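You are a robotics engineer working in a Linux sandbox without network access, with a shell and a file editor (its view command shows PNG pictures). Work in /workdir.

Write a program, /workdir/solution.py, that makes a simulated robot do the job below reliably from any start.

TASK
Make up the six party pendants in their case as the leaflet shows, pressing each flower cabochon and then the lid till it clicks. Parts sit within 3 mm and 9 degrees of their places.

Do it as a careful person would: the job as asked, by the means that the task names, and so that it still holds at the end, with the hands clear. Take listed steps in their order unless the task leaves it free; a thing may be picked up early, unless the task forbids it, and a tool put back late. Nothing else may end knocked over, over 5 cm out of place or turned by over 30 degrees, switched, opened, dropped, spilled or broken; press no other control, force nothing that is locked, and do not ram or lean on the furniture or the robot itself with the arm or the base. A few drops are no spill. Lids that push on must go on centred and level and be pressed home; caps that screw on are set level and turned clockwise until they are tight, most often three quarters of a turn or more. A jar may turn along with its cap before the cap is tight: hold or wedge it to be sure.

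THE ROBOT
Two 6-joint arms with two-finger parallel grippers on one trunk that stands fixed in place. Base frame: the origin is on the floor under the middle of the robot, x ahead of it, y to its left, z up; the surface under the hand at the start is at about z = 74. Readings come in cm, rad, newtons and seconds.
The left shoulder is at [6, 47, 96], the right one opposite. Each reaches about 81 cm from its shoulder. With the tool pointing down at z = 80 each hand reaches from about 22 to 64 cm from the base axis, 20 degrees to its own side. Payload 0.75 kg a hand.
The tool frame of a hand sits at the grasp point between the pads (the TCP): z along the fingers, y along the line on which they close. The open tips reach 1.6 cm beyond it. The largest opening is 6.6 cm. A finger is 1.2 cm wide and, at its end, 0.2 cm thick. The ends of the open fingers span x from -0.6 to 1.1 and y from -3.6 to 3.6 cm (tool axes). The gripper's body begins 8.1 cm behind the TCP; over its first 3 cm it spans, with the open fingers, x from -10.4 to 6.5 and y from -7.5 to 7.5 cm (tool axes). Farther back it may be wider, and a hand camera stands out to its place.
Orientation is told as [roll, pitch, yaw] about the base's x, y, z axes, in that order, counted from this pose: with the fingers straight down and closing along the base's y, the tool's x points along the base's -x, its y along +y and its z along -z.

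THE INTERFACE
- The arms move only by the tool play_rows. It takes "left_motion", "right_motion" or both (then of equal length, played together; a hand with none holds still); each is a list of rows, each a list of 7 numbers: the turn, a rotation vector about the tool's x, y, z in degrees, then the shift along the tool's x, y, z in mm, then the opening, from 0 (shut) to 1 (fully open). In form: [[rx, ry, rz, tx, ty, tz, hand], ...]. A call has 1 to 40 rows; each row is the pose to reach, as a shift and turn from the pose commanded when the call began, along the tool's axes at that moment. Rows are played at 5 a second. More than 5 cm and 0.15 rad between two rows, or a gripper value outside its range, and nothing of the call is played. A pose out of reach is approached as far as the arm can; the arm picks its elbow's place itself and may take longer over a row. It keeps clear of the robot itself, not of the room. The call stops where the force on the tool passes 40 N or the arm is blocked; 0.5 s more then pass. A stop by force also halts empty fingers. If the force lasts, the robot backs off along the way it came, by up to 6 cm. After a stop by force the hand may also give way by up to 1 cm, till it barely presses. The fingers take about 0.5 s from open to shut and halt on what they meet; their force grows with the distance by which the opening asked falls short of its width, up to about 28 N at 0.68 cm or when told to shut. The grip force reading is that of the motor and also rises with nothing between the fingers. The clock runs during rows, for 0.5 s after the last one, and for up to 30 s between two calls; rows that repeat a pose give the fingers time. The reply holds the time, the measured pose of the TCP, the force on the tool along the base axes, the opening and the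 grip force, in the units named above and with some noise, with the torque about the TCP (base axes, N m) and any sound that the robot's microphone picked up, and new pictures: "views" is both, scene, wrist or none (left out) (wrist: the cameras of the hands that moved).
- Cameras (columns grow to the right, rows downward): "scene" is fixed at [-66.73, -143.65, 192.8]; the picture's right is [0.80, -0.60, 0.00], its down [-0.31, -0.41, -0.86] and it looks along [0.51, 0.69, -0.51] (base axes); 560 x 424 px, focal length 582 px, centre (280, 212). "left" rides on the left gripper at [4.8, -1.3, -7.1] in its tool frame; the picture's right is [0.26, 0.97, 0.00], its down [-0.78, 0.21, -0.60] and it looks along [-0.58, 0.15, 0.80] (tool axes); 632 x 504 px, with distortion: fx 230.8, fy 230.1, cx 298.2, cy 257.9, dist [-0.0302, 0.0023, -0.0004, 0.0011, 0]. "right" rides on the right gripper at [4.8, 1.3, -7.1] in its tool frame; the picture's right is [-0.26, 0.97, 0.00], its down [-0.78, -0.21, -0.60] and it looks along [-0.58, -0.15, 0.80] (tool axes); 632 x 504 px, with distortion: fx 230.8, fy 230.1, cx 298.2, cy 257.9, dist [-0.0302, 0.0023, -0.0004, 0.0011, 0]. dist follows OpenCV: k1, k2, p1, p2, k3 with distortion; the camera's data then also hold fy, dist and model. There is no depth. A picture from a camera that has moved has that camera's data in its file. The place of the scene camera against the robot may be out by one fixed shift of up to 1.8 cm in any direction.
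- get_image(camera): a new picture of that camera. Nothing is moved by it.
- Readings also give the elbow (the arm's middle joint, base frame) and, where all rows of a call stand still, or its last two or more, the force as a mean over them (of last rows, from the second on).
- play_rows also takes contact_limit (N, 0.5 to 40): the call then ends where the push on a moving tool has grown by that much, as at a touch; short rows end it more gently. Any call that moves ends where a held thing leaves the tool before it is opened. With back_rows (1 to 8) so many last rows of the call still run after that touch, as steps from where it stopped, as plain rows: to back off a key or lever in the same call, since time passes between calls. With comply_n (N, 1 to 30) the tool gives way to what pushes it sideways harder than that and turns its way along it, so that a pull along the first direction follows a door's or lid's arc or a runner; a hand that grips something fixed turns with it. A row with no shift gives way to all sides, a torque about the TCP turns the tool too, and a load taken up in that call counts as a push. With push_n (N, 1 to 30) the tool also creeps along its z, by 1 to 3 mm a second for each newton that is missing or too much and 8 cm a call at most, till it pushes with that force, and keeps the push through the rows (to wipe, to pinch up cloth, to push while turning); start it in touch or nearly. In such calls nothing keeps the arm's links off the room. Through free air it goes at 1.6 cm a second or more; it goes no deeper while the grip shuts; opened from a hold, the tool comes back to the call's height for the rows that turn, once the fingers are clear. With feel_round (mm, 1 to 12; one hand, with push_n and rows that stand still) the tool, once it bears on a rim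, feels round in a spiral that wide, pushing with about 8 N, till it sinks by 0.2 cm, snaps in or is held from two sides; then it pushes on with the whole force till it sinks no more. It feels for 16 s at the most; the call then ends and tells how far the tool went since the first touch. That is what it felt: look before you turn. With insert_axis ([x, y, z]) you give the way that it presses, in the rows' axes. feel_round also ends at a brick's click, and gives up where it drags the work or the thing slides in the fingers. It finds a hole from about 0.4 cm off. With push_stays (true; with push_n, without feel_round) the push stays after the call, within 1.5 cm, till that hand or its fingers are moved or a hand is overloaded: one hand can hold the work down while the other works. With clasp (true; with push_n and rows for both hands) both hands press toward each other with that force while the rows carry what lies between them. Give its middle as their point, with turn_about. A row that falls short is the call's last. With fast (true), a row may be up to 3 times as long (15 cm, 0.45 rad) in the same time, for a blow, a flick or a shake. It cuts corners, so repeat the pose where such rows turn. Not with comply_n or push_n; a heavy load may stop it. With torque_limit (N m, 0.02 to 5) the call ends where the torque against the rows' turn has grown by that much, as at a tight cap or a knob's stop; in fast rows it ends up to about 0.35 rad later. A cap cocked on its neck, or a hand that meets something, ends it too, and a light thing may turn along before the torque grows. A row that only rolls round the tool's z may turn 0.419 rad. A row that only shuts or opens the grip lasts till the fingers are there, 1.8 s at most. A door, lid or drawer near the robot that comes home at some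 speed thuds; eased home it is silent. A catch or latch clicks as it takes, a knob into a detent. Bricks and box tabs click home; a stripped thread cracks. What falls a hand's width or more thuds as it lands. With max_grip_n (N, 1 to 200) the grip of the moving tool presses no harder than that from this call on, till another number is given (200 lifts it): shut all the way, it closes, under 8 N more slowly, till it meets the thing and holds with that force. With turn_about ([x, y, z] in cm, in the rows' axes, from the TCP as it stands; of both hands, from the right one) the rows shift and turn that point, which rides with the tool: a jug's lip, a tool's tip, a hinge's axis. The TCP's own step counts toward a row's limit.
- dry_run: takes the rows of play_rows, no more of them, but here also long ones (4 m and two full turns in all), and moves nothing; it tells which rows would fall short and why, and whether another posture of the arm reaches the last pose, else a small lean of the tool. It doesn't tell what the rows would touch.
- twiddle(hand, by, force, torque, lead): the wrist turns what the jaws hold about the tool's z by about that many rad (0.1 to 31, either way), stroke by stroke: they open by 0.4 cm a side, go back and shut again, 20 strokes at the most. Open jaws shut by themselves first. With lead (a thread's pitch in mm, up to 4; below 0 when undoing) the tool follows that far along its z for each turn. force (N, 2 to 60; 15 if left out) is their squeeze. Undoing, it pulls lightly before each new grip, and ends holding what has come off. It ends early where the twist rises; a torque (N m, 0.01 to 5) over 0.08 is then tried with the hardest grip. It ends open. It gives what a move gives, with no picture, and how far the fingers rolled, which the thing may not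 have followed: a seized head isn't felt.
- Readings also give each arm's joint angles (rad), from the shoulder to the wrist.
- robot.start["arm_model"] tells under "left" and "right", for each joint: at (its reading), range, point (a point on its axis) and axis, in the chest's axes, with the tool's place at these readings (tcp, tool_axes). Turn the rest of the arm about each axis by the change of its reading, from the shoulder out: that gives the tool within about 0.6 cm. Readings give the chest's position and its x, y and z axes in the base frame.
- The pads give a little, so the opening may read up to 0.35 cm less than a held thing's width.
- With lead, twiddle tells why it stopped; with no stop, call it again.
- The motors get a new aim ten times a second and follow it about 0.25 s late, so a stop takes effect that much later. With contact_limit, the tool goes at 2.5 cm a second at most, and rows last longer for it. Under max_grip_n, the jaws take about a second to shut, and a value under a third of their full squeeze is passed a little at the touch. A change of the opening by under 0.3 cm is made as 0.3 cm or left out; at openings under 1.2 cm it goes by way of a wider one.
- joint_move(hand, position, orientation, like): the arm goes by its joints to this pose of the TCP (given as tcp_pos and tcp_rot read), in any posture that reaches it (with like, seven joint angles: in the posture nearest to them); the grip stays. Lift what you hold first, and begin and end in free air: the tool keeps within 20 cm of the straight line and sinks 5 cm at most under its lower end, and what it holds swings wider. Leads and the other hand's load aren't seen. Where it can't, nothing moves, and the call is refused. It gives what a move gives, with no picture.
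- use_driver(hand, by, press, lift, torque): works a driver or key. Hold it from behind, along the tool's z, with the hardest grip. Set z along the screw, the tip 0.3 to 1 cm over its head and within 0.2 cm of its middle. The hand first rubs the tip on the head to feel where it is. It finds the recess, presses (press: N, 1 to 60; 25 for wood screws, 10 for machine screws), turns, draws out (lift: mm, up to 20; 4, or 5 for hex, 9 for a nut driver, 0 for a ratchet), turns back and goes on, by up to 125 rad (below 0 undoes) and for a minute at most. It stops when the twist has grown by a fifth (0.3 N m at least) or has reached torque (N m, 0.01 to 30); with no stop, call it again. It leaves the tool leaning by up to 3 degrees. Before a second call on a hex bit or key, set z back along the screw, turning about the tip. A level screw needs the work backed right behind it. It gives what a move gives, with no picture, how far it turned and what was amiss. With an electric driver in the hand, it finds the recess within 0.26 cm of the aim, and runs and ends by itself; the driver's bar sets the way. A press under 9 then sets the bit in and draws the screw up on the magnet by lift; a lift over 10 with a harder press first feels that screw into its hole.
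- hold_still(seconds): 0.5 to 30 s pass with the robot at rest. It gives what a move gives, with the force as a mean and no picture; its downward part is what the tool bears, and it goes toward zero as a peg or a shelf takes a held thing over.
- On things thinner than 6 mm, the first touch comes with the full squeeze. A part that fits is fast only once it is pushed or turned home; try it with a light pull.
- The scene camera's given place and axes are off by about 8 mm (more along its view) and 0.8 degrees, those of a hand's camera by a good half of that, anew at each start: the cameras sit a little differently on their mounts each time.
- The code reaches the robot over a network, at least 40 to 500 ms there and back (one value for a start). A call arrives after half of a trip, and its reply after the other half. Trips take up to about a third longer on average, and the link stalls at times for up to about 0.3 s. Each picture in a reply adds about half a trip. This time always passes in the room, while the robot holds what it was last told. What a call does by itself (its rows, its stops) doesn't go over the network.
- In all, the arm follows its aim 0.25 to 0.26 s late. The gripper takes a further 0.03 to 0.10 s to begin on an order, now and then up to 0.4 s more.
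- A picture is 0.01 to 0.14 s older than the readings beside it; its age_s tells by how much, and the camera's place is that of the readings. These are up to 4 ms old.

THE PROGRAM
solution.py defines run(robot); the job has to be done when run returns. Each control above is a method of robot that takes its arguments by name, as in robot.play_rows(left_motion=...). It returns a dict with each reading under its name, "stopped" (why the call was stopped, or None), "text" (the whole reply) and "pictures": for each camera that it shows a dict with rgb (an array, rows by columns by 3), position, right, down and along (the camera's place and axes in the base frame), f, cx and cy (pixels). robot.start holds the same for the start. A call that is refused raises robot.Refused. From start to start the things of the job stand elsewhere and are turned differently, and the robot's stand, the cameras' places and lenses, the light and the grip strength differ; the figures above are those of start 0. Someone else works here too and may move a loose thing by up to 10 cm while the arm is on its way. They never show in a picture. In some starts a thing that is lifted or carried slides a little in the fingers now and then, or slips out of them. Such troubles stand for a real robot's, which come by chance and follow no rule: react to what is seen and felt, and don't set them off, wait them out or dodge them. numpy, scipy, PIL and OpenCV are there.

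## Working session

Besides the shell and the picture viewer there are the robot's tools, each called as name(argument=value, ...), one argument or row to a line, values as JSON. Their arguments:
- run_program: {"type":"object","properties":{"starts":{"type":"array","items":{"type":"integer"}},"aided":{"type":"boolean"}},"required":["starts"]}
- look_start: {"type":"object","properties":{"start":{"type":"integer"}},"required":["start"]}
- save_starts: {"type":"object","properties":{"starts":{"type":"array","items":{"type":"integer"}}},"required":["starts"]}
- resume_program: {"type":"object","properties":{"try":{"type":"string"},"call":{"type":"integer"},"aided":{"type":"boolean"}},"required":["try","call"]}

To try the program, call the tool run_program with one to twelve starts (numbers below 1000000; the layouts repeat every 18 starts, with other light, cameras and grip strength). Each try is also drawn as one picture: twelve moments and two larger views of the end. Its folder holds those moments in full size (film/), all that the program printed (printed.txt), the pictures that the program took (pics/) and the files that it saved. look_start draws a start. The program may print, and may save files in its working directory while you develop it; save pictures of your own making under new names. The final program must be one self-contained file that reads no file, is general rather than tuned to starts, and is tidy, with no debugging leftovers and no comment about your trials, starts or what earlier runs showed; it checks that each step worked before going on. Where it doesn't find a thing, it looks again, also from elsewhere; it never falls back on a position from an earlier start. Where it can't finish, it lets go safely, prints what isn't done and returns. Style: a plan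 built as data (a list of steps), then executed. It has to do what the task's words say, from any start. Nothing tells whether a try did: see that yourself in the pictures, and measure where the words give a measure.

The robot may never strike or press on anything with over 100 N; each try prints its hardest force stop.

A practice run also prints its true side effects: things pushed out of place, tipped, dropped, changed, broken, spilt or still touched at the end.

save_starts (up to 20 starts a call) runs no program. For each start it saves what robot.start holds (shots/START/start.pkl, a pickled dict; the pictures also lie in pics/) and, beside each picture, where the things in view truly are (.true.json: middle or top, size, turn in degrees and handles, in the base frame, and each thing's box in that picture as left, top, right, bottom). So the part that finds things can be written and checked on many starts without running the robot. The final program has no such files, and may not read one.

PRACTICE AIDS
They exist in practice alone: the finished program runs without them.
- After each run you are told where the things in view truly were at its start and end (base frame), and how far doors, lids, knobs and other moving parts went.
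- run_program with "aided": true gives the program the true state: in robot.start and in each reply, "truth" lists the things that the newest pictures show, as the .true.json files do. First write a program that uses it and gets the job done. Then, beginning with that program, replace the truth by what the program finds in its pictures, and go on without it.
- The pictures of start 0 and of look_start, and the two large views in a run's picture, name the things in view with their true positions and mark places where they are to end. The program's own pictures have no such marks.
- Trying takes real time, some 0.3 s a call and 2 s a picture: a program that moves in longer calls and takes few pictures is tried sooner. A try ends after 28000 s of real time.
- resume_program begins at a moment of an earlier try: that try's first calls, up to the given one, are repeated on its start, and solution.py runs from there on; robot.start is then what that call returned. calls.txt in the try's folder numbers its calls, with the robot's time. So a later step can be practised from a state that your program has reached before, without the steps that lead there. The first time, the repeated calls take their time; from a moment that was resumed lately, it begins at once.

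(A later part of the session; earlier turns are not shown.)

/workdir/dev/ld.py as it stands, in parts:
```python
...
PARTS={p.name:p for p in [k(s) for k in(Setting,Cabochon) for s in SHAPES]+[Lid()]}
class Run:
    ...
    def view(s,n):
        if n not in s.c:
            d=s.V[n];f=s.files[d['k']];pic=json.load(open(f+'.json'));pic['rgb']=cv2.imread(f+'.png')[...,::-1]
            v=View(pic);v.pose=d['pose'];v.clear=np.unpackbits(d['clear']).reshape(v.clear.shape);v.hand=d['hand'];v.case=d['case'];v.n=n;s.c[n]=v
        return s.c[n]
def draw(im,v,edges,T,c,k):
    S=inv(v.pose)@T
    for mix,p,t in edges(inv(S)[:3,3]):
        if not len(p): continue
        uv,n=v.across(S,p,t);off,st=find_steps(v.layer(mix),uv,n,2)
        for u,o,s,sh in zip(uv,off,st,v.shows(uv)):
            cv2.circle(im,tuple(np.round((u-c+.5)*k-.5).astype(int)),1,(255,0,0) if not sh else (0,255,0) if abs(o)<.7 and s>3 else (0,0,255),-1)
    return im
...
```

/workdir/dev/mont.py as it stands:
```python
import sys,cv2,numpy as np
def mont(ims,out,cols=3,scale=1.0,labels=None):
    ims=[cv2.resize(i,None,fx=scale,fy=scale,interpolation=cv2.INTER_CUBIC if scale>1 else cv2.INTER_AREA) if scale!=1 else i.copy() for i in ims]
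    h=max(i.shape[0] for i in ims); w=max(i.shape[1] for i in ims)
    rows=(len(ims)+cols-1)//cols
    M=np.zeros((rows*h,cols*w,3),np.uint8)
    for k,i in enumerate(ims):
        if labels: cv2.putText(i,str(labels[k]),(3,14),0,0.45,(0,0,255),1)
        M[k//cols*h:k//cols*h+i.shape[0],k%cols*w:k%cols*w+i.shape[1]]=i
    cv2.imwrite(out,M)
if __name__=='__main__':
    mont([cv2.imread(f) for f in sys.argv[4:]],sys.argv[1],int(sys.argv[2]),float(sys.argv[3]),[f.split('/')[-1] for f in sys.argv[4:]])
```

run_program(
  starts=[19,22,23,25,27,28,29,30,31,33,34,35],
  aided=true,
)

```text
start 19: the simulator could not run this start; take another

start 22: the simulator could not run this start; take another

start 23: the simulator could not run this start; take another

start 25: the simulator could not run this start; take another

start 27: the program did not end by itself; ended at 219 s after 98 calls; force stops 0; side effects: none; picture: runs/022_start27/film.png
truly, at the start (base frame, cm): round pendant setting middle [47.9, 40.9, 75.5], turned -112.0 degrees; square pendant setting middle [28.7, 24.6, 75.5], turned 25.0 degrees; teardrop pendant setting middle [36.7, 31.4, 75.5], turned -54.0 degrees; hexagon pendant setting middle [55.5, 16.5, 75.5], turned -110.0 degrees; oval pendant setting middle [27.7, 37.3, 75.0], turned -8.0 degrees; triangle pendant setting middle [56.4, 24.6, 75.5], turned 132.0 degrees; red flower cabochon middle [45.3, -30.1, 74.6], turned 100.0 degrees; yellow flower cabochon middle [52.9, -29.9, 74.6], turned 125.0 degrees; blue flower cabochon middle [57.5, -0.7, 75.7], turned 139.0 degrees; pink flower cabochon middle [58.0, -24.4, 75.7], turned -123.0 degrees; purple flower cabochon middle [35.0, -17.1,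 75.7], turned 57.0 degrees; green flower cabochon middle [27.6, 4.3, 75.2], turned -85.0 degrees; clear pendant case lid middle [36.0, 9.0, 76.2], turned -90.0 degrees; teal project board middle [43.5, 9.0, 74.5], turned -90.0 degrees; long pendant case middle [47.0, 9.0, 75.8], turned -90.0 degrees
truly, at the end (base frame, cm): round pendant setting middle [47.9, 40.9, 75.5], turned -112.0 degrees; square pendant setting middle [28.7, 24.6, 75.5], turned 25.0 degrees; teardrop pendant setting middle [36.7, 31.4, 75.5], turned -54.0 degrees; hexagon pendant setting middle [55.5, 16.5, 75.5], turned -110.0 degrees; triangle pendant setting middle [56.4, 24.6, 75.5], turned 132.0 degrees; red flower cabochon middle [45.3, -30.1, 74.6], turned 100.0 degrees; yellow flower cabochon middle [45.2, -34.9, 74.6], turned 121.0 degrees; blue flower cabochon middle [57.5, -0.7, 75.7], turned 139.0 degrees; pink flower cabochon middle [58.0, -24.4, 75.7], turned -123.0 degrees; purple flower cabochon middle [35.0, -17.1, 75.7], turned 57.0 degrees; green flower cabochon middle [27.6, 4.3, 75.2], turned -85.0 degrees; clear pendant case lid middle [36.0, 9.0, 76.2], turned -90.0 degrees; teal project board middle [43.5, 9.0, 74.5], turned -90.0 degrees; long pendant case middle [47.0, 9.0, 75.8], turned -90.0 degrees

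start 28: the simulator could not run this start; take another

start 29: the program ran to its end; ended at 1704 s after 897 calls; force stops 1, the hardest at 40 N; side effects: none; picture: runs/022_start29/film.png
truly, at the start (base frame, cm): round pendant setting middle [54.7, 20.8, 75.5], turned -2.0 degrees; square pendant setting middle [59.3, 30.3, 75.1], turned -67.0 degrees; teardrop pendant setting middle [36.2, 39.2, 75.1], turned -172.0 degrees; hexagon pendant setting middle [51.0, 33.7, 75.5], turned 108.0 degrees; oval pendant setting middle [27.8, 1.5, 75.2], turned 86.0 degrees; triangle pendant setting middle [60.1, 16.6, 74.9], turned -72.0 degrees; red flower cabochon middle [53.4, -35.0, 74.6], turned 144.0 degrees; yellow flower cabochon middle [33.0, -24.6, 75.7], turned 81.0 degrees; blue flower cabochon middle [57.9, -23.6, 75.7], turned -45.0 degrees; pink flower cabochon middle [54.7, -17.4, 75.7], turned -52.0 degrees; purple flower cabochon middle [37.1, -27.4, 75.7], turned -178.0 degrees; green flower cabochon middle [26.5, -15.9, 74.6], turned 166.0 degrees; clear pendant case lid middle [36.0, 4.0, 76.2], turned -90.0 degrees; teal project board middle [43.5, 4.0, 74.5], turned -90.0 degrees; long pendant case middle [47.0, 4.0, 75.8], turned -90.0 degrees
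truly, at the end (base frame, cm): round pendant setting middle [46.4, 18.0, 76.3], turned -89.0 degrees; square pendant setting middle [46.4, 12.3, 76.3], turned -91.0 degrees; teardrop pendant setting middle [46.4, 6.7, 76.3], turned -90.0 degrees; hexagon pendant setting middle [46.3, 1.1, 76.3], turned -92.0 degrees; oval pendant setting middle [46.3, -4.5, 76.3], turned -91.0 degrees; triangle pendant setting middle [46.3, -10.1, 76.3], turned -90.0 degrees; red flower cabochon middle [46.1, 18.0, 76.8], turned 41.0 degrees; yellow flower cabochon middle [46.1, 12.3, 76.8], turned -91.0 degrees; blue flower cabochon middle [46.1, 6.7, 76.8], turned -89.0 degrees; pink flower cabochon middle [46.0, 1.1, 76.8], turned 28.0 degrees; purple flower cabochon middle [46.0, -4.5, 76.8], turned -91.0 degrees; green flower cabochon middle [45.5, -10.4, 76.8], turned 150.0 degrees; clear pendant case lid middle [46.3, 3.9, 76.8], turned -90.0 degrees
All six pendants are made up and the case is shut.

start 30: the simulator could not run this start; take another

start 31: the program ran to its end; ended at 1580 s after 816 calls; force stops 0; side effects: none; picture: runs/022_start31/film.png
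truly, at the start (base frame, cm): round pendant setting middle [57.8, 29.3, 75.5], turned 142.0 degrees; square pendant setting middle [43.6, 39.0, 75.0], turned -28.0 degrees; teardrop pendant setting middle [59.5, 21.2, 75.0], turned 153.0 degrees; hexagon pendant setting middle [46.8, 27.0, 75.5], turned 139.0 degrees; oval pendant setting middle [38.7, 32.3, 75.5], turned 152.0 degrees; triangle pendant setting middle [29.4, 36.0, 75.5], turned 158.0 degrees; red flower cabochon middle [36.4, -29.9, 75.7], turned 156.0 degrees; yellow flower cabochon middle [43.6, -29.1, 75.7], turned 56.0 degrees; blue flower cabochon middle [46.9, -18.8, 75.7], turned 112.0 degrees; pink flower cabochon middle [53.5, 5.7, 75.7], turned 84.0 degrees; purple flower cabochon middle [31.7, -23.6, 75.7], turned 46.0 degrees; green flower cabochon middle [58.7, -19.5, 75.7], turned -129.0 degrees; clear pendant case lid middle [36.0, 4.0, 76.2], turned -90.0 degrees; long pendant case middle [47.0, 4.0, 75.8], turned -90.0 degrees; teal project board middle [43.5, 4.0, 74.5], turned -90.0 degrees; pendant set leaflet middle [82.0, 13.2, 87.3], turned -106.0 degrees
truly, at the end (base frame, cm): round pendant setting middle [46.6, 18.2, 76.3], turned -90.0 degrees; square pendant setting middle [46.6, 12.6, 76.3], turned -91.0 degrees; teardrop pendant setting middle [46.6, 7.0, 76.3], turned -90.0 degrees; hexagon pendant setting middle [46.7, 1.4, 76.3], turned -89.0 degrees; oval pendant setting middle [46.6, -4.2, 76.3], turned -90.0 degrees; triangle pendant setting middle [46.6, -9.8, 76.3], turned -90.0 degrees; red flower cabochon middle [46.3, 18.2, 76.8], turned -174.0 degrees; yellow flower cabochon middle [46.3, 12.6, 76.8], turned 87.0 degrees; blue flower cabochon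 middle [46.4, 7.0, 76.8], turned -87.0 degrees; pink flower cabochon middle [46.4, 1.4, 76.8], turned 150.0 degrees; purple flower cabochon middle [46.3, -4.2, 76.8], turned -92.0 degrees; green flower cabochon middle [45.8, -10.1, 76.8], turned 149.0 degrees; clear pendant case lid middle [46.7, 4.2, 76.8], turned -90.0 degrees
All six pendants are made up and the case is shut.

start 33: the simulator could not run this start; take another

start 34: the program ran to its end; ended at 1117 s after 457 calls; force stops 0; side effects: none; picture: runs/022_start34/film.png
truly, at the start (base frame, cm): round pendant setting middle [37.5, 17.7, 75.0], turned 179.0 degrees; square pendant setting middle [64.9, 20.2, 75.5], turned 61.0 degrees; teardrop pendant setting middle [39.4, 24.0, 75.5], turned -91.0 degrees; hexagon pendant setting middle [52.6, 35.6, 75.5], turned 20.0 degrees; oval pendant setting middle [46.4, 32.8, 75.5], turned 76.0 degrees; triangle pendant setting middle [69.2, 30.8, 75.0], turned -40.0 degrees; red flower cabochon middle [58.9, -28.5, 75.7], turned -57.0 degrees; yellow flower cabochon middle [39.7, -31.8, 74.6], turned -73.0 degrees; blue flower cabochon middle [59.5, -17.8, 75.7], turned -48.0 degrees; pink flower cabochon middle [38.7, -12.5, 75.7], turned -16.0 degrees; purple flower cabochon middle [50.4, -35.0, 74.6], turned 58.0 degrees; green flower cabochon middle [70.2, -21.3, 74.9], turned -47.0 degrees; clear pendant case lid middle [46.0, 4.0, 76.2], turned -90.0 degrees; teal project board middle [53.5, 4.0, 74.5], turned -90.0 degrees; long pendant case middle [57.0, 4.0, 75.8], turned -90.0 degrees
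truly, at the end (base frame, cm): round pendant setting middle [37.5, 17.7, 75.0], turned 179.0 degrees; square pendant setting middle [64.9, 20.2, 75.5], turned 61.0 degrees; teardrop pendant setting middle [39.4, 24.0, 75.5], turned -91.0 degrees; red flower cabochon middle [58.9, -28.5, 75.7], turned -57.0 degrees; yellow flower cabochon middle [39.7, -31.8, 74.6], turned -73.0 degrees; blue flower cabochon middle [59.5, -17.8, 75.7], turned -48.0 degrees; pink flower cabochon middle [38.7, -12.5, 75.7], turned -16.0 degrees; purple flower cabochon middle [50.4, -35.0, 74.6], turned 58.0 degrees; green flower cabochon middle [70.2, -21.3, 74.9], turned -47.0 degrees; clear pendant case lid middle [46.0, 4.0, 76.2], turned -90.0 degrees
Not done (not found: lid): find the parts; lay the round set

start 35: the simulator could not run this start; take another
```

```bash
cd /workdir; free -g; nproc; ls runs | tail -15; for s in 27 34; do echo == $s; ls runs/022_start$s; cat runs/022_start$s/printed.txt | tail -5; tail -n 30 runs/022_start$s/out.txt | cut -c1-220; done; df -h . | tail -1; du -sh runs
```

```text
               total        used        free      shared  buff/cache   available
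Mem:               3           0           3           0           0           3
Swap:              0           0           0
2
020_start16
021_start3
021_start6
022_start19
022_start22
022_start23
022_start25
022_start27
022_start28
022_start29
022_start30
022_start31
022_start33
022_start34
022_start35
== 27
calls.txt
film
film.png
out.txt
pics
printed.txt
solution.py
[4] mount True
[9] mount True
[37] DONE find the board and the case t=86 case [47.0, 9.0, 75.8] (3.50 0.00 0.00 y-0 t0)
[67]    m lid [ 0.2  -0.02  0.01 -0.   -0.01  0.  ] [0.53 1.   0.9  0.94]
[67]    m lid [ 0.2  -0.02 -0.99 -0.   -0.01  0.  ] [0.53 1.   0.88 0.92]
[67]    m lid [ 0.2  -0.01 -2.19 -0.   -0.01  0.  ] [0.54 1.   0.9  0.94]
[67]    m lid [ 0.2  -0.01  1.01 -0.   -0.01  0.  ] [0.53 1.   0.89 0.92]
[67]    m lid [ 1.05 -0.01 -1.04 -0.   -0.26  0.  ] [0.53 1.   0.88 0.93]
[67]    m lid [-0.66 -0.02 -1.13 -0.    0.24  0.  ] [0.53 1.   0.89 0.94]
[67]    m lid [ 1.73 -0.01 -0.5  -0.   -0.51  0.  ] [0.55 1.   0.89 0.92]
[67]    m lid [-1.38 -0.01 -0.69 -0.    0.49  0.  ] [0.53 1.   0.89 0.95]
[67]   spots [[4, 32], [12, 8], [14, 16], [-7, 22], [-8, -26], [-16, 28], [-14, 15], [14, -10], [-16, -4], [10, -38], [15, -34], [2, -38]]
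[74]   recog [ 15.25 -33.5 ] [('pink cab', 1.95, '(14.49 -33.46 0.00 y-33 t0)'), ('pink cab', 1.85, 0), ('pink cab', 1.85, 0)] ([58.0, -24.4, 75.7], -123.0, 0)
[80]   recog [  9.75 -38.5 ] [] 
[86]   recog [  1.75 -38.  ] [('red cabo', 2.01, '(1.78 -39.14 -1.04 y-86 t0)'), ('pink cab', 1.07, 0), ('pink cab', 0.46, 54)] ([45.3, -30.1, 74.6], 100.0, 0)
[92]   recog [ -8.5  -26.25] [('purple c', 1.67, '(-8.49 -26.15 -0.00 y148 t0)'), ('purple c', 0.65, 52), ('yellow c', 0.24, 72)] ([35.0, -17.1, 75.7], 57.0, 0)
== 34
calls.txt
data.pkl
film
film.png
out.txt
pics
printed.txt
solution.py
Not done (not found: lid): find the parts; lay the round set
[389]    m lid [ 1.72  0.   -0.51 -0.   -0.5   0.  ] [0.5  0.64 0.8  0.88]
[389]    m lid [-1.37 -0.01 -0.67 -0.    0.49  0.  ] [0.56 0.68 0.7  0.98]
[401]    m lid [ 0.19 -0.69  0.02 -0.   -0.    0.  ] [0.51 0.67 0.8  0.92]
[401]    m lid [ 0.19 -0.68 -0.97 -0.   -0.    0.  ] [0.56 0.62 0.75 0.93]
[401]    m lid [ 0.18 -0.69 -2.19  0.    0.    0.  ] [0.47 0.67 0.9  0.91]
[401]    m lid [ 0.18 -0.69  1.    0.    0.    0.  ] [0.45 0.67 0.9  0.87]
[401]    m lid [ 1.03 -0.69 -1.03 -0.   -0.25  0.  ] [0.53 0.67 0.83 0.94]
[401]    m lid [-0.64 -0.68 -1.12 -0.    0.24  0.  ] [0.55 0.61 0.74 0.93]
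[401]    m lid [ 1.72 -0.69 -0.5  -0.   -0.5   0.  ] [0.5  0.67 0.84 0.89]
[401]    m lid [-1.38 -0.69 -0.68 -0.    0.49  0.  ] [0.5  0.67 0.84 0.93]
[401]   spots [[12, 16], [-1, 32], [-7, 29], [5, -33], [-16, 14], [-14, -35], [-14, 20], [-15, -16], [6, -22], [15, 26], [-3, -38], [16, -26], [-5, -6], [-6, 9], [-10, -2], [-10, 12], [-10, -10], [-10, 16], [-10, -16], [
[443]    m lid [ 0.19 -0.02  0.01 -0.   -0.    0.  ] [0.51 0.67 0.86 0.98]
[443]    m lid [ 0.19 -0.03 -0.97 -0.   -0.    0.  ] [0.55 0.71 0.72 0.95]
[443]    m lid [ 0.17 -0.02 -2.17  0.    0.    0.  ] [0.47 0.51 0.89 0.93]
[443]    m lid [ 0.2  -0.02  1.02 -0.   -0.    0.  ] [0.53 0.68 0.7  0.98]
[443]    m lid [ 1.04 -0.03 -1.02 -0.   -0.25  0.  ] [0.54 0.69 0.72 0.97]
[443]    m lid [-0.66 -0.03 -1.12 -0.    0.24  0.  ] [0.53 0.7  0.7  0.98]
[443]    m lid [ 1.71 -0.02 -0.49 -0.   -0.5   0.  ] [0.55 0.72 0.68 0.97]
[443]    m lid [-1.37 -0.03 -0.68 -0.    0.49  0.  ] [0.52 0.67 0.74 0.99]
[455]    m lid [-0.39 -1.32  0.01 -0.   -0.    0.06] [0.46 0.57 0.74 0.83]
[455]    m lid [-0.49  0.26 -0.99 -0.   -0.    0.06] [0.42 0.58 0.62 0.78]
[455]    m lid [-0.49  0.21 -2.19 -0.   -0.    0.06] [0.43 0.57 0.62 0.78]
[455]    m lid [-0.39 -1.39  1.01 -0.   -0.    0.06] [0.53 0.65 0.76 0.92]
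[455]    m lid [ 0.45 -1.3  -1.19 -0.01 -0.25  0.06] [0.41 0.57 0.68 0.78]
[455]    m lid [-1.2  -1.36 -0.96  0.01  0.24  0.06] [0.49 0.55 0.72 0.9 ]
[455]    m lid [ 1.2  -1.39 -0.77 -0.02 -0.5   0.06] [0.51 0.69 0.68 0.93]
[455]    m lid [-0.78  0.77  0.44  0.02  0.04  0.06] [0.4  0.23 0.31 0.21]
[455]   spots [[12, 16], [-1, 32], [-7, 29], [6, -33], [-16, 14], [-14, -36], [-14, 20], [15, 26], [-15, -16], [6, -22], [-3, -39], [16, -26], [-6, -14], [-10, 16], [-10, -11], [-10, -6], [-10, 12], [-6, 15], [-5, -6], [
[457] PRINT Not done (not found: lid): find the parts; lay the round setting in its recess; lay the square setting in its recess; lay the teardrop setting in its recess; lay the hexagon setting in its recess; lay the ova
[457] END 1117.2 cpu 132
/dev/vda        252G  6.4G   75G   8% /
4.5G	runs
```

```bash
cd /workdir && for s in 29 31; do echo == $s; grep -E "PRINT|!!|END|SLID|settle False" runs/022_start$s/out.txt | cut -c1-200; done; head -50 runs/022_start34/out.txt | cut -c1-200
```

```text
== 29
[298]    SLID [-0.    0.01 -0.    0.    0.01  0.  ]
[366]    SLID [-0.24  0.    0.32 -0.    0.01  0.  ]
[382]    SLID [-0.37 -0.01  0.31  0.    0.01  0.01]
[462]    SLID [ 0.07  0.    0.29 -0.    0.    0.  ]
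[504]    !! left snap None [15.8, -11.0, 11.3] [ 3.24 14.13  2.26] 0.0
[568]    !! left snap None [15.3, -12.8, 19.3] [3.11 8.56 2.25] 0.0
[618]    !! left snap None [-3.0, 6.4, 19.7] [3.26 2.98 2.25] 0.0
[638]    SLID [-0.    0.   -0.   -0.   -0.02  0.01]
[663]    !! right snap None [5.4, 5.0, 17.2] [ 3.11 -2.83  2.37] 0.0
[696]    SLID [-0.02 -0.01 -0.01  0.   -0.    0.01]
[707]    SLID [ 0.01  0.    0.01 -0.    0.01  0.02]
[724]    !! right snap None [16.0, 14.6, 22.1] [ 3.28 -8.26  2.33] 0.0
[769]    !! right snap None [-4.0, -2.7, 16.9] [  2.64 -14.01   2.25] 0.0
[805] PRINT put the lid on: the lid did not drop into its place
[893]    !! left snap stopped in row 3 (left hand): the force on the tool passed its limit at 40 N (the readings are from after the stop); the commanded pose is now the measured one [3.6, -2.7, 1.7] [
[897] PRINT All six pendants are made up and the case is shut.
[897] END 1703.9 cpu 120
== 31
[471]    !! left snap None [13.2, -9.8, 22.7] [ 3.1  14.15  2.18] 0.0
[541]    !! left snap None [3.8, -3.5, 21.6] [3.12 8.58 2.19] 0.0
[580]    SLID [-0.03  0.01 -0.02  0.   -0.01  0.02]
[607]    !! left snap None [8.0, -4.4, 23.7] [3.31 2.96 2.19] 0.0
[629]    SLID [-0.01  0.01 -0.01  0.    0.    0.  ]
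[631]    SLID [-0.03 -0.05 -0.01 -0.    0.    0.  ]
[634]    SLID [ 0.04  0.05  0.02  0.    0.   -0.  ]
[651]    !! left snap None [10.0, -10.2, 20.3] [ 3.09 -2.71  2.29] 0.0
[660] PRINT put the purple cabochon on: the purple cabochon is not where it was
[708]    !! right snap None [7.9, 7.4, 11.7] [ 3.17 -8.15  2.3 ] 0.0
[751]    !! right snap None [17.7, 17.9, 21.9] [  2.61 -13.9    2.21] 0.0
[810]    !! left snap None [5.2, -9.3, 17.3] [ 3.24 -0.04  2.81] 0.0
[816] PRINT All six pendants are made up and the case is shut.
[816] END 1579.9 cpu 120
[4] mount True
[9] mount True
[29] DONE find the board and the case t=62 case [57.0, 4.0, 75.8] (3.50 0.04 0.00 y0 t0)
[65]    m lid [ 0.19  0.02  0.02 -0.   -0.    0.  ] [0.58 0.69 0.66 0.91]
[65]    m lid [ 0.19  0.02 -0.97 -0.   -0.    0.  ] [0.59 0.71 0.65 0.9 ]
[65]    m lid [ 0.2   0.19 -2.2  -0.   -0.01  0.  ] [0.51 0.66 0.72 0.78]
[65]    m lid [0.18 0.02 0.99 0.   0.   0.  ] [0.56 0.69 0.89 0.9 ]
[65]    m lid [ 1.03  0.02 -1.03 -0.   -0.25  0.  ] [0.57 0.68 0.72 0.9 ]
[65]    m lid [-0.65  0.01 -1.11 -0.    0.24  0.  ] [0.56 0.69 0.71 0.92]
[65]    m lid [ 1.72  0.02 -0.5  -0.   -0.5   0.  ] [0.57 0.68 0.69 0.9 ]
[65]    m lid [-1.38  0.01 -0.67 -0.    0.49  0.  ] [0.58 0.69 0.67 0.9 ]
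[77]    m lid [ 0.19 -0.66  0.01 -0.   -0.    0.  ] [0.56 0.67 0.73 0.88]
[77]    m lid [ 0.18 -0.66 -0.98 -0.   -0.    0.  ] [0.58 0.72 0.68 0.9 ]
[77]    m lid [ 0.19 -0.66 -2.19 -0.   -0.    0.  ] [0.54 0.67 0.91 0.9 ]
[77]    m lid [ 0.19 -0.66  1.   -0.   -0.    0.  ] [0.55 0.66 0.73 0.88]
[77]    m lid [ 1.04 -0.66 -1.04 -0.   -0.25  0.  ] [0.54 0.66 0.76 0.9 ]
[77]    m lid [-0.64 -0.66 -1.13 -0.    0.23  0.  ] [0.55 0.64 0.73 0.91]
[77]    m lid [ 1.72 -0.66 -0.51 -0.   -0.5   0.  ] [0.54 0.66 0.76 0.88]
[77]    m lid [-1.39 -0.44 -0.69 -0.    0.49  0.  ] [0.5  0.63 0.65 0.79]
[77]   spots [[12, 16], [-1, 32], [-7, 29], [5, -33], [-16, 14], [-14, -35], [-14, 20], [-15, -16], [6, -22], [15, 26], [-3, -39], [16, -26], [-5, -6], [-6, 9], [-6, 6], [-10, -2], [-10, 12], [-10, -6
[83]   recog [  5.25 -32.75] [('red cabo', 1.83, '(5.42 -32.55 -0.00 y71 t0)'), ('red cabo', 1.76, 0), ('red cabo', 1.76, 0)] ([58.9, -28.5, 75.7], -57.0, 0)
[89]   recog [ -3.25 -38.75] [('purple c', 1.91, '(-3.07 -39.00 -1.09 y149 t0)'), ('purple c', 0.46, 69)] ([50.4, -35.0, 74.6], 58.0, 0)
[95]   recog [-13.75 -35.25] [('yellow c', 1.91, '(-13.80 -35.85 -1.05 y-73 t0)'), ('yellow c', 1.8, 0), ('yellow c', 1.8, 0)] ([39.7, -31.8, 74.6], -73.0, 0)
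[101]   recog [-15.25 -16.5 ] [('pink cab', 1.84, '(-14.79 -16.51 0.04 y74 t0)'), ('pink cab', 1.79, 1), ('pink cab', 1.78, 1)] ([38.7, -12.5, 75.7], -16.0, 0)
[107]   recog [-10.25 -16.  ] [('yellow c', 0.69, '(-9.41 -15.69 0.04 y-180 t0)'), ('yellow c', 0.47, 60)] ([39.7, -31.8, 74.6], -73.0, 0)
[113]   recog [-10.5  -6. ] [('yellow c', 0.39, '(-9.80 -6.33 1.27 y86 t68)')] ([39.7, -31.8, 74.6], -73.0, 0)
[119]   recog [-10.25  -1.5 ] [] 
[125]   recog [-5. -6.] [] 
[131]   recog [  6. -22.] [('blue cab', 1.81, '(6.03 -21.86 0.04 y42 t0)'), ('blue cab', 0.56, 122)] ([59.5, -17.8, 75.7], -48.0, 0)
[137]   recog [ 15.75 -25.5 ] [('green ca', 1.58, '(16.29 -25.51 -0.90 y-74 t27)'), ('green ca', 1.54, 26), ('green ca', 0.84, 0)] ([70.2, -21.3, 74.9], -47.0, 28)
[146]   recog [-5.5  6. ] [('yellow c', 0.6, '(-6.94 7.77 0.01 y-90 t0)'), ('yellow c', 0.26, 65)] ([39.7, -31.8, 74.6], -73.0, 0)
[152]   recog [-5.5   9.25] [('yellow c', 0.24, '(-6.00 10.68 1.47 y12 t59)')] ([39.7, -31.8, 74.6], -73.0, 0)
[158]   recog [-10.   11.5] [('yellow c', 0.52, '(-8.95 13.13 0.01 y-89 t0)'), ('yellow c', 0.36, 68)] ([39.7, -31.8, 74.6], -73.0, 0)
[164]   recog [-10.  16.] [('yellow c', 0.57, '(-8.87 16.77 0.05 y0 t0)'), ('yellow c', 0.4, 64)] ([39.7, -31.8, 74.6], -73.0, 0)
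[170]   recog [-14.25  20.  ] [('teardrop', 1.53, '(-14.43 20.01 -0.01 y-1 t0)'), ('teardrop', 1.46, 0), ('teardrop', 1.46, 0)] ([39.4, 24.0, 75.5], -91.0, 0)
[176]   recog [-15.75  14.  ] [('round se', 1.41, '(-15.78 14.01 -0.45 y-91 t27)'), ('round se', 1.4, 27), ('teardrop', 0.89, 39)] ([37.5, 17.7, 75.0], 179.0, 27)
[182]   recog [-6.75 28.75] [('oval set', 1.65, '(-6.78 28.74 0.03 y166 t0)'), ('teardrop', 0.99, 0), ('hexagon ', 0.91, 0)] ([46.4, 32.8, 75.5], 76.0, 0)
[188]   recog [-0.75 31.5 ] [('hexagon ', 1.61, '(-0.77 31.34 0.01 y110 t0)'), ('round se', 1.05, 0), ('oval set', 0.85, 0)] ([52.6, 35.6, 75.5], 20.0, 0)
[194]   recog [15.25 26.25] [('triangle', 1.4, '(15.13 26.31 -0.18 y60 t45)'), ('triangle', 1.39, 45), ('triangle', 1.31, 45)] ([69.2, 30.8, 75.0], -40.0, 45)
[200]   recog [11.75 16.25] [('square s', 1.63, '(11.72 16.11 -0.02 y151 t0)'), ('yellow c', 0.94, 0), ('hexagon ', 0.93, 0)] ([64.9, 20.2, 75.5], 61.0, 0)
[240]    m lid [ 0.19 -0.01  0.01 -0.   -0.    0.  ] [0.55 0.7  0.72 0.91]
[240]    m lid [ 0.19 -0.02 -0.97 -0.   -0.    0.  ] [0.56 0.73 0.71 0.88]
[240]    m lid [ 0.18 -0.01 -2.18  0.    0.    0.  ] [0.44 0.61 0.89 0.91]
[240]    m lid [ 0.19 -0.01  1.02 -0.   -0.    0.  ] [0.56 0.7  0.68 0.89]
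[240]    m lid [ 1.04 -0.01 -1.02 -0.   -0.25  0.  ] [0.55 0.71 0.68 0.92]
[240]    m lid [-0.64 -0.02 -1.11 -0.    0.24  0.  ] [0.56 0.68 0.75 0.91]
[240]    m lid [ 1.72 -0.01 -0.5  -0.   -0.5   0.  ] [0.55 0.7  0.69 0.91]
[240]    m lid [-1.38 -0.02 -0.68 -0.    0.49  0.  ] [0.54 0.7  0.72 0.91]
[253]    m lid [-0.81 -1.11  0.   -0.   -0.    0.  ] [0.45 0.63 0.67 0.79]
[253]    m lid [-0.81 -1.36 -1.   -0.   -0.    0.  ] [0.47 0.66 0.82 0.86]
```

```bash
cd /workdir && dmesg 2>/dev/null | tail -20; for s in 19 22 23 25 28 30 33 35; do echo == $s $(ls runs/022_start$s | tr '\n' ' '); tail -n 2 runs/022_start$s/out.txt 2>/dev/null| cut -c1-200; ls -l --time-style=full-iso runs/022_start$s | tail -2; done; cat dev/ld.py; cat dev/q1.py
```

```text
== 19 out.txt pics printed.txt solution.py
[91]   recog [-15.75 -21.  ] [('blue cab', 1.51, '(-16.46 -20.96 -1.04 y98 t0)'), ('blue cab', 1.45, 2), ('blue cab', 1.35, 2)] ([27.0, -16.9, 74.6], 7.0, 0)
[97]   recog [-12.5  -33.25] [('yellow c', 1.75, '(-12.40 -33.19 0.04 y-66 t0)'), ('yellow c', 1.67, 0), ('yellow c', 1.65, 1)] ([31.1, -29.1, 75.7], 114.0, 0)
-rw-r--r-- 1 agent agent     0 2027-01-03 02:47:14.128383078 +0000 printed.txt
-rw-r--r-- 1 agent agent 84278 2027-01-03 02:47:13.830384815 +0000 solution.py
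== 22 out.txt pics printed.txt solution.py
[78]   recog [ 15.25 -28.75] [('green ca', 1.69, '(15.06 -28.70 -0.12 y94 t42)'), ('green ca', 1.69, 41), ('green ca', 0.36, 82)] ([58.8, -24.8, 75.6], 116.0, 42)
[84]   recog [ 11.75 -18.75] [('pink cab', 1.91, '(11.69 -18.66 0.01 y88 t0)'), ('red cabo', 0.93, 0), ('pink cab', 0.54, 98)] ([55.2, -14.6, 75.7], -62.0, 0)
-rw-r--r-- 1 agent agent     0 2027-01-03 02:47:25.050176587 +0000 printed.txt
-rw-r--r-- 1 agent agent 84278 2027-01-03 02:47:24.732300833 +0000 solution.py
== 23 out.txt pics printed.txt solution.py
[75]   recog [ 13.25 -16.5 ] [('green ca', 1.88, '(13.09 -16.56 -0.02 y-0 t1)'), ('green ca', 1.79, 0), ('green ca', 1.78, 0)] ([61.4, -7.8, 75.7], 149.0, 0)
[81]   recog [14.25 -6.  ] [('teardrop', 1.57, '(14.48 -6.20 -0.01 y-102 t0)'), ('teardrop', 1.52, 0), ('teardrop', 1.51, 0)] ([62.9, 2.5, 75.5], 169.0, 0)
-rw-r--r-- 1 agent agent     0 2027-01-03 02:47:24.881650520 +0000 printed.txt
-rw-r--r-- 1 agent agent 84278 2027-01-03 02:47:24.564092373 +0000 solution.py
== 25 out.txt pics printed.txt solution.py
[88]   spots [[4, 32], [-14, 30], [13, 23], [-4, 21], [-16, 20], [11, 14], [12, -35], [-14, -20], [14, 3], [-12, -38], [5, -38], [-3, -36], [-6, 6], [-6, 9], [-5, -6], [-5, -10], [-10, 11], [-10, -9],
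[94]   recog [ 12.   -34.75] [('pink cab', 1.85, '(12.00 -35.13 -0.56 y-143 t25)'), ('pink cab', 1.84, 25), ('red cabo', 0.85, 26)] ([60.5, -31.4, 75.1], 6.0, 25)
-rw-r--r-- 1 agent agent     0 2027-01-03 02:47:14.011053474 +0000 printed.txt
-rw-r--r-- 1 agent agent 84278 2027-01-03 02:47:13.729323553 +0000 solution.py
== 28 out.txt pics printed.txt solution.py
[80]   recog [ 15.5  -17.25] [('green ca', 1.75, '(15.82 -17.39 -0.71 y-63 t33)'), ('green ca', 1.75, 32), ('green ca', 0.76, 0)] ([64.8, -8.7, 74.9], -148.0, 34)
[86]   recog [  2.75 -37.25] [('purple c', 1.94, '(2.83 -37.99 -1.07 y-116 t0)')] ([51.4, -28.9, 74.6], -25.0, 0)
-rw-r--r-- 1 agent agent     0 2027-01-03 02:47:37.135865515 +0000 printed.txt
-rw-r--r-- 1 agent agent 84278 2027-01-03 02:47:36.810691582 +0000 solution.py
== 30 out.txt pics printed.txt solution.py
[84]   recog [  3.75 -37.  ] [('purple c', 1.93, '(3.78 -37.61 -1.09 y-21 t0)'), ('yellow c', 0.46, 80), ('purple c', 0.38, 96)] ([47.3, -33.6, 74.6], 69.0, 0)
[90]   recog [ -5. -38.] [('red cabo', 2.06, '(-5.58 -38.85 -1.09 y-119 t0)'), ('pink cab', 1.08, 0), ('pink cab', 0.66, 35)] ([38.0, -34.8, 74.6], 12.0, 0)
-rw-r--r-- 1 agent agent     0 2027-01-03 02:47:13.979052882 +0000 printed.txt
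-rw-r--r-- 1 agent agent 84278 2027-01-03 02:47:13.647740815 +0000 solution.py
== 33 out.txt pics printed.txt solution.py
[88]   recog [  7.5 -37.5] [('yellow c', 1.94, '(7.43 -38.14 -1.11 y-168 t0)'), ('yellow c', 0.45, 50)] ([50.9, -34.1, 74.6], -78.0, 0)
[94]   recog [ -5.75 -37.25] [('red cabo', 1.94, '(-5.99 -38.21 -1.09 y-52 t0)'), ('pink cab', 0.97, 0), ('pink cab', 0.42, 56)] ([37.5, -34.2, 74.6], 169.0, 0)
-rw-r--r-- 1 agent agent     0 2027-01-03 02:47:25.144859688 +0000 printed.txt
-rw-r--r-- 1 agent agent 84278 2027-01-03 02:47:24.843535712 +0000 solution.py
== 35 out.txt pics printed.txt solution.py
[83]    m lid [-0.73  0.03 -0.7  -0.    0.13 -0.  ] [0.32 0.23 0.17 0.17]
[83]   spots [[12, 10], [10, 30], [13, -14], [14, 20], [-6, 30], [-16, 28], [0, -26], [-5, -30], [-15, 2], [-12, -35], [15, -28], [14, 4], [-6, 8], [-10, -10], [-5, 16], [-10, -7], [-10, -16], [-6, -1
-rw-r--r-- 1 agent agent     0 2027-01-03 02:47:35.398385642 +0000 printed.txt
-rw-r--r-- 1 agent agent 84278 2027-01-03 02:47:35.106952893 +0000 solution.py
import sys,pickle,json,glob
sys.path.insert(0,'/workdir/dev')
from lib import *
from mont import mont
np.set_printoptions(precision=2,suppress=True,linewidth=170)
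PARTS={p.name:p for p in [k(s) for k in(Setting,Cabochon) for s in SHAPES]+[Lid()]}
class Run:
    def __init__(s,r):
        s.dir=glob.glob(f'/workdir/runs/{r}*')[0];s.D=pickle.load(open(s.dir+'/data.pkl','rb'));s.V={d['n']:d for d in s.D['views']};s.E=s.D['events'];s.c={}
        s.files=[f[:-4] for f in sorted(glob.glob(s.dir+'/pics/*.png'),key=lambda f:int(f.split('/')[-1].split('_')[0]))[3:]]
        for k,d in enumerate(s.D['views']): d.setdefault('k',k+6)
    def view(s,n):
        if n not in s.c:
            d=s.V[n];f=s.files[d['k']];pic=json.load(open(f+'.json'));pic['rgb']=cv2.imread(f+'.png')[...,::-1]
            v=View(pic);v.pose=d['pose'];v.clear=np.unpackbits(d['clear']).reshape(v.clear.shape);v.hand=d['hand'];v.case=d['case'];v.n=n;s.c[n]=v
        return s.c[n]
def draw(im,v,edges,T,c,k):
    S=inv(v.pose)@T
    for mix,p,t in edges(inv(S)[:3,3]):
        if not len(p): continue
        uv,n=v.across(S,p,t);off,st=find_steps(v.layer(mix),uv,n,2)
        for u,o,s,sh in zip(uv,off,st,v.shows(uv)):
            cv2.circle(im,tuple(np.round((u-c+.5)*k-.5).astype(int)),1,(255,0,0) if not sh else (0,255,0) if abs(o)<.7 and s>3 else (0,0,255),-1)
    return im
def overlay(v,part,T,h=55,k=2.5,dots=True):
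    c=v.project(apply(T,np.array([[0,0,.4]])))[0].astype(int)
    im=cv2.copyMakeBorder(np.clip(v.rgb*1.2,0,255).astype(np.uint8),300,300,300,300,0)[c[1]+300-h:c[1]+300+h,c[0]+300-h:c[0]+300+h,::-1]
    im=cv2.resize(im,None,fx=k,fy=k,interpolation=cv2.INTER_CUBIC)
    return draw(im,v,part.edges,T,c-h,k) if dots else im
from ld import *
R=Run(sys.argv[1]);want=list(map(int,sys.argv[2:]));ims=[];lab=[];last={}
for e in R.E:
    if e[0]=='measure' and e[3][0] in want and len(e[3])==1: last[e[3][0]]=e
for n,e in last.items():
    v=R.view(n);ims.append(overlay(v,PARTS[e[1]],e[4]));lab.append(n);H=inv(v.hand)@e[4];tr=R.V[n]['truth'];t=[t for k,t in tr.items() if k.startswith(e[1].split()[0])][0]
    print(n,e[1][:6],H[:3,3],H[:3,2],'z %.2f tilt %.0f'%(e[4][2,3],np.degrees(tilt_of(e[4]))),'true z %.2f'%(t['centre'][2]-(75.5 if 'sett' in e[1] else 75.7)),t['tilt'],'hand z %.2f'%v.hand[2,3])
mont(ims,'/tmp/o.png',4,1,lab)
```

```bash
cd /workdir && sed -n '/DONE press the green/,$p' runs/022_start29/out.txt | cut -c1-200 | head -90; ls -l --time-style=full-iso runs/022_start{27,29,31,34}/
```

```text
[773] DONE press the green cabochon home t=1506 ([45.7, -10.5, 76.8], 150.0, 0) case [46.6, 3.8, 75.8] (3.31 -0.02 0.00 y-0 t0)
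[773]   plan lid (-7.47 -0.00 -0.00 y0 t1) left 180 0.2 h0.98 direct ([36.0, 4.0, 76.2], -90.0, 0)
[777]    m lid [ 0.01 -0.01  0.01  0.    0.   -0.  ] [0.75]
[779]    m lid [-0.    0.06  0.    0.    0.   -0.  ] [0.98]
[780]    settle True 1 [ 0.06  0.05  0.18  0.   -0.    0.  ]
[783]    settle True 2 [-0.08  0.08  0.08  0.01  0.01 -0.  ]
[785]    m lid [-0.01  0.03  0.1   0.    0.   -0.  ] [1.]
[786]   picked 5.86 5.90 [-0.03  0.02  0.1   0.01  0.01 -0.01]
[791]    m lid [ 0.05 -0.73 -0.04 -0.07 -0.02  0.01] [0.97 0.5 ]
[794]    m lid [-0.03 -0.03 -0.   -0.    0.01  0.  ] [1.   0.45]
[799]    settle True 5 [ 0.03 -0.05 -0.05 -0.   -0.   -0.  ]
[801]    m lid [-0.02 -0.04 -0.01 -0.    0.02  0.  ] [1.   0.45]
[801]   release ([46.7, 4.4, 77.8], -90.0, 0)
[805]    m lid [ 0.06  0.36  0.23 -0.02 -0.   -0.  ] [0.85 0.51]
[805] PRINT put the lid on: the lid did not drop into its place
[814]    reg left False (np.True_, 2, array([112]), array([112])) (3.13 -0.19 0.00 y-0 t0)
[816]    reg left False (np.True_, 2, array([86]), array([86])) (3.13 -0.19 0.00 y-0 t0)
[821]    reg right False (np.True_, 2, array([95]), array([95])) (3.13 -0.19 0.00 y-0 t0)
[823]    m lid [ 0.19 -0.6   0.97 -0.02 -0.   -0.01] [0.84 0.85 0.91 0.88]
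[823]    m lid [ 0.18 -0.61 -0.02 -0.02 -0.   -0.01] [0.84 0.8  0.92 0.91]
[823]    m lid [ 0.18 -0.61 -1.22 -0.02 -0.   -0.01] [0.79 0.78 0.92 0.91]
[823]    m lid [ 0.21  2.25  1.88 -0.02 -0.   -0.01] [0.52 0.64 0.86 0.76]
[823]    m lid [ 0.79 -0.61 -0.1  -0.02 -0.25 -0.01] [0.8  0.78 0.91 0.91]
[823]    m lid [-0.44 -0.61 -0.18 -0.02  0.25 -0.  ] [0.79 0.79 0.9  0.91]
[823]    m lid [ 0.91 -0.47 -0.59 -0.01 -0.2  -0.02] [0.64 0.3  0.58 0.8 ]
[823]    m lid [-0.79 -0.54 -0.27 -0.02  0.36  0.  ] [0.27 0.76 0.82 0.38]
[823]   spots []
[823]   plan lid (3.19 0.40 0.97 y-0 t1) left 180 0.2 h0.98 direct ([46.7, 4.4, 77.2], -90.0, 1)
[827]    m lid [ 0.   -0.04 -0.03  0.    0.   -0.  ] [0.93]
[829]    m lid [ 0.   -0.03 -0.01  0.    0.   -0.  ] [0.94]
[830]    settle True 1 [ 0.04 -0.07 -0.03  0.01 -0.   -0.  ]
[833]    settle True 2 [-0.1   0.07 -0.07 -0.   -0.02 -0.  ]
[835]    m lid [ 0.02 -0.    0.01  0.    0.    0.  ] [1.]
[836]   picked 5.86 5.90 [-0.   -0.1  -0.01 -0.02 -0.   -0.  ]
[841]    m lid [-0.   -0.02  0.01 -0.01  0.    0.  ] [1.   0.96]
[844]    m lid [-0.02  0.03 -0.01 -0.    0.01  0.  ] [0.99 0.88]
[852]    settle True 8 [-0.02 -0.05  0.09  0.01  0.01 -0.  ] [-0.75  0.89  1.07 -0.16  1.06 -2.29] [-0.   -0.05 -0.01 -0.    0.    0.  ] [12.7, -11.0, -8.9]
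[854]    m lid [-0.01 -0.01 -0.01  0.    0.   -0.  ] [0.99 0.98]
[864]    settle True 10 [-0.01 -0.06 -0.18 -0.    0.02 -0.  ] [-0.74  0.89  1.07 -0.17  1.06 -2.28] [ 0.   -0.05 -0.01  0.    0.   -0.  ] [8.8, -8.4, -8.2]
[866]    m lid [-0.01 -0.   -0.01  0.    0.01  0.  ] [1. 1.]
[874]    settle True 8 [ 0.01 -0.01 -0.14  0.    0.03  0.  ] [-0.74  0.89  1.06 -0.17  1.06 -2.28] [ 0.   -0.06 -0.01 -0.   -0.    0.01] [12.0, -10.9, -7.3]
[876]    m lid [ 0.  0.  0.  0. -0. -0.] [1. 1.]
[876]   release ([46.6, 3.9, 77.7], -90.0, 0)
[880]    reg right False (np.True_, 2, array([74]), array([74])) (3.11 -0.16 0.00 y-0 t0)
[880]    m lid [-0.05 -0.04 -0.06  0.    0.   -0.  ] [0.9 1. ]
[880]   seated ([46.5, 3.8, 76.9], -90.0, 0)
[880] DONE put the lid on t=1673 ([46.5, 3.8, 76.9], -90.0, 0) case [46.6, 3.8, 75.8] (3.11 -0.16 0.00 y-0 t0)
[886]    settle True 2 [ 0.01 -0.05  0.18  0.    0.    0.01]
[888]    push 3 [ 0.02 -0.03 -0.01] [11.3, -10.5, 8.9]
[889]    push 8 [ 0.04  0.03 -0.06] [10.7, -12.5, 14.2]
[890]    push 12 [ 0.02  0.05 -0.09] [12.6, -14.1, 15.2]
[891]    push 16 [-0.05  0.07 -0.14] [3.1, -5.5, 17.0]
[892]    push 20 [-0.06  0.1  -0.16] [13.3, -15.9, 20.9]
[893]    !! left snap stopped in row 3 (left hand): the force on the tool passed its limit at 40 N (the readings are from after the stop); the commanded pose is now the measured one [3.6, -2.7, 1.7] [
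[895] DONE press the lid home t=1697 ([46.3, 3.9, 76.8], -90.0, 0) case [46.3, 3.9, 75.8] (3.12 -0.25 0.00 y-0 t0)
[897] DONE take the hands away t=1704 case [46.3, 3.9, 75.8] (3.12 -0.25 0.00 y-0 t0)
[897] PRINT All six pendants are made up and the case is shut.
[897] END 1703.9 cpu 120
runs/022_start27/:
total 1368
-rw-r--r-- 1 agent agent    2002 1970-01-01 00:00:00.000000000 +0000 calls.txt
drwxr-xr-x 2 agent agent    4096 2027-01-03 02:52:38.754189819 +0000 film
-rw-r--r-- 1 agent agent 1294427 1970-01-01 00:00:00.000000000 +0000 film.png
-rw-r--r-- 1 agent agent    1365 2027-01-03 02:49:37.966182193 +0000 out.txt
drwxr-xr-x 2 agent agent    4096 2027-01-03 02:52:32.434189552 +0000 pics
-rw-r--r-- 1 agent agent       0 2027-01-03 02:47:14.182176129 +0000 printed.txt
-rw-r--r-- 1 agent agent   84278 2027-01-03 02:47:13.882930803 +0000 solution.py

runs/022_start29/:
total 11908
-rw-r--r-- 1 agent agent    19992 1970-01-01 00:00:00.000000000 +0000 calls.txt
-rw-r--r-- 1 agent agent 10830939 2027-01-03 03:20:44.578260924 +0000 data.pkl
drwxr-xr-x 2 agent agent     4096 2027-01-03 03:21:14.054262167 +0000 film
-rw-r--r-- 1 agent agent  1183789 1970-01-01 00:00:00.000000000 +0000 film.png
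-rw-r--r-- 1 agent agent    27955 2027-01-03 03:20:44.562260923 +0000 out.txt
drwxr-xr-x 2 agent agent    20480 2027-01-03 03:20:18.034259804 +0000 pics
-rw-r--r-- 1 agent agent       51 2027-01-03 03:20:44.562260923 +0000 printed.txt
-rw-r--r-- 1 agent agent    84278 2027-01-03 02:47:24.463700231 +0000 solution.py

runs/022_start31/:
total 10780
-rw-r--r-- 1 agent agent   18126 1970-01-01 00:00:00.000000000 +0000 calls.txt
-rw-r--r-- 1 agent agent 9613019 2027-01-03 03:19:32.542257886 +0000 data.pkl
drwxr-xr-x 2 agent agent    4096 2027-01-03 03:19:56.182258883 +0000 film
-rw-r--r-- 1 agent agent 1257284 1970-01-01 00:00:00.000000000 +0000 film.png
-rw-r--r-- 1 agent agent   26270 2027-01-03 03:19:32.522257885 +0000 out.txt
drwxr-xr-x 2 agent agent   20480 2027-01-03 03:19:07.350256823 +0000 pics
-rw-r--r-- 1 agent agent      51 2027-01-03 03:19:32.522257885 +0000 printed.txt
-rw-r--r-- 1 agent agent   84278 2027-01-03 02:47:36.372021848 +0000 solution.py

runs/022_start34/:
total 8664
-rw-r--r-- 1 agent agent    9945 1970-01-01 00:00:00.000000000 +0000 calls.txt
-rw-r--r-- 1 agent agent 7484311 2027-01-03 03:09:32.362232571 +0000 data.pkl
drwxr-xr-x 2 agent agent    4096 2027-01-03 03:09:48.434233249 +0000 film
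-rw-r--r-- 1 agent agent 1247307 1970-01-01 00:00:00.000000000 +0000 film.png
-rw-r--r-- 1 agent agent   12036 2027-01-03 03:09:32.350232570 +0000 out.txt
drwxr-xr-x 2 agent agent   16384 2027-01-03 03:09:27.282232357 +0000 pics
-rw-r--r-- 1 agent agent      61 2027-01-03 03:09:32.350232570 +0000 printed.txt
-rw-r--r-- 1 agent agent   84278 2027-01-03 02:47:36.726208852 +0000 solution.py
```

```bash
cd /workdir/dev && cat > r1.py <<'E'
from ld import *
R=Run(sys.argv[1]);want=list(map(int,sys.argv[2:]));ims=[];lab=[];done=set()
for e in R.E:
    if e[0]=='measure' and e[1]=='lid' and e[3][-1] in want and e[3][-1] not in done:
        done.add(e[3][-1])
        for n in e[3]:
            v=R.view(n);im=cv2.resize(np.clip(v.rgb,0,255).astype(np.uint8)[...,::-1],None,fx=1.5,fy=1.5,interpolation=cv2.INTER_CUBIC)
            ims.append(draw(im,v,PARTS['lid'].edges,e[4],np.zeros(2),1.5)[:650]);lab.append(n)
mont(ims,'/tmp/o.png',2,1,lab)
E
python3 r1.py 022_start34 65; cp /tmp/o.png /tmp/o1.png; python3 r1.py 022_start29 791 801; cat mont.py; cat p6.py
```

```text
import sys,cv2,numpy as np
def mont(ims,out,cols=3,scale=1.0,labels=None):
    ims=[cv2.resize(i,None,fx=scale,fy=scale,interpolation=cv2.INTER_CUBIC if scale>1 else cv2.INTER_AREA) if scale!=1 else i.copy() for i in ims]
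    h=max(i.shape[0] for i in ims); w=max(i.shape[1] for i in ims)
    rows=(len(ims)+cols-1)//cols
    M=np.zeros((rows*h,cols*w,3),np.uint8)
    for k,i in enumerate(ims):
        if labels: cv2.putText(i,str(labels[k]),(3,14),0,0.45,(0,0,255),1)
        M[k//cols*h:k//cols*h+i.shape[0],k%cols*w:k%cols*w+i.shape[1]]=i
    cv2.imwrite(out,M)
if __name__=='__main__':
    mont([cv2.imread(f) for f in sys.argv[4:]],sys.argv[1],int(sys.argv[2]),float(sys.argv[3]),[f.split('/')[-1] for f in sys.argv[4:]])
from ld import *
class R0: start=pickle.load(open('/workdir/shots/0/start.pkl','rb'))
def situation(run,name,k=0):
    R=Run(run);e=[e for e in R.E if e[0]=='plan' and e[1]==name][k]
    est=Estimate();est.state=e[3];arms=[Arm(R0,s,est) for s in('left','right')]
    for a,m in zip(arms,e[4]): a.mount=m
    for n,(p,s) in e[2].items(): PARTS[n].pose,PARTS[n].seat=p,s
    part=PARTS[name];g=Ground(est.case,[p for p in PARTS.values() if p is not part and p.pose is not None])
    return R,est,arms,part,g
if __name__=='__main__':
  for run in ('018_start10','018_start14','018_start16'):
    R,est,arms,part,g=situation(run,'green cabochon')
    print(run,part.pose[:3].round(2),est.state[BOARD_STATE])
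    grasps,widths,flaws=part.grasps;arm=arms[1];P=part.pose@grasps
    lean=np.arccos(-P[...,2,2]);room=arm.room(P)
    for i in range(24):
        if np.isfinite(flaws[i]):
            ok=(lean[i]<.92)&(room[i]>0)
            f=FINGER_POINTS+(0,(widths[i]+1)/2,0);pts=apply(P[i],np.vstack([f,f*(1,-1,1)]))
            cl=[(pts[...,2]-g(pts,m)).min(1) for m in (0,1)]
            if ok.any(): print(i*15,'%.2f %.2f'%(flaws[i],widths[i]),GRIP_PITCHES[ok][[0,-1]],'clear %.2f %.2f'%(cl[0][ok].max(),cl[1][ok].max()))
  print(flaws)
```

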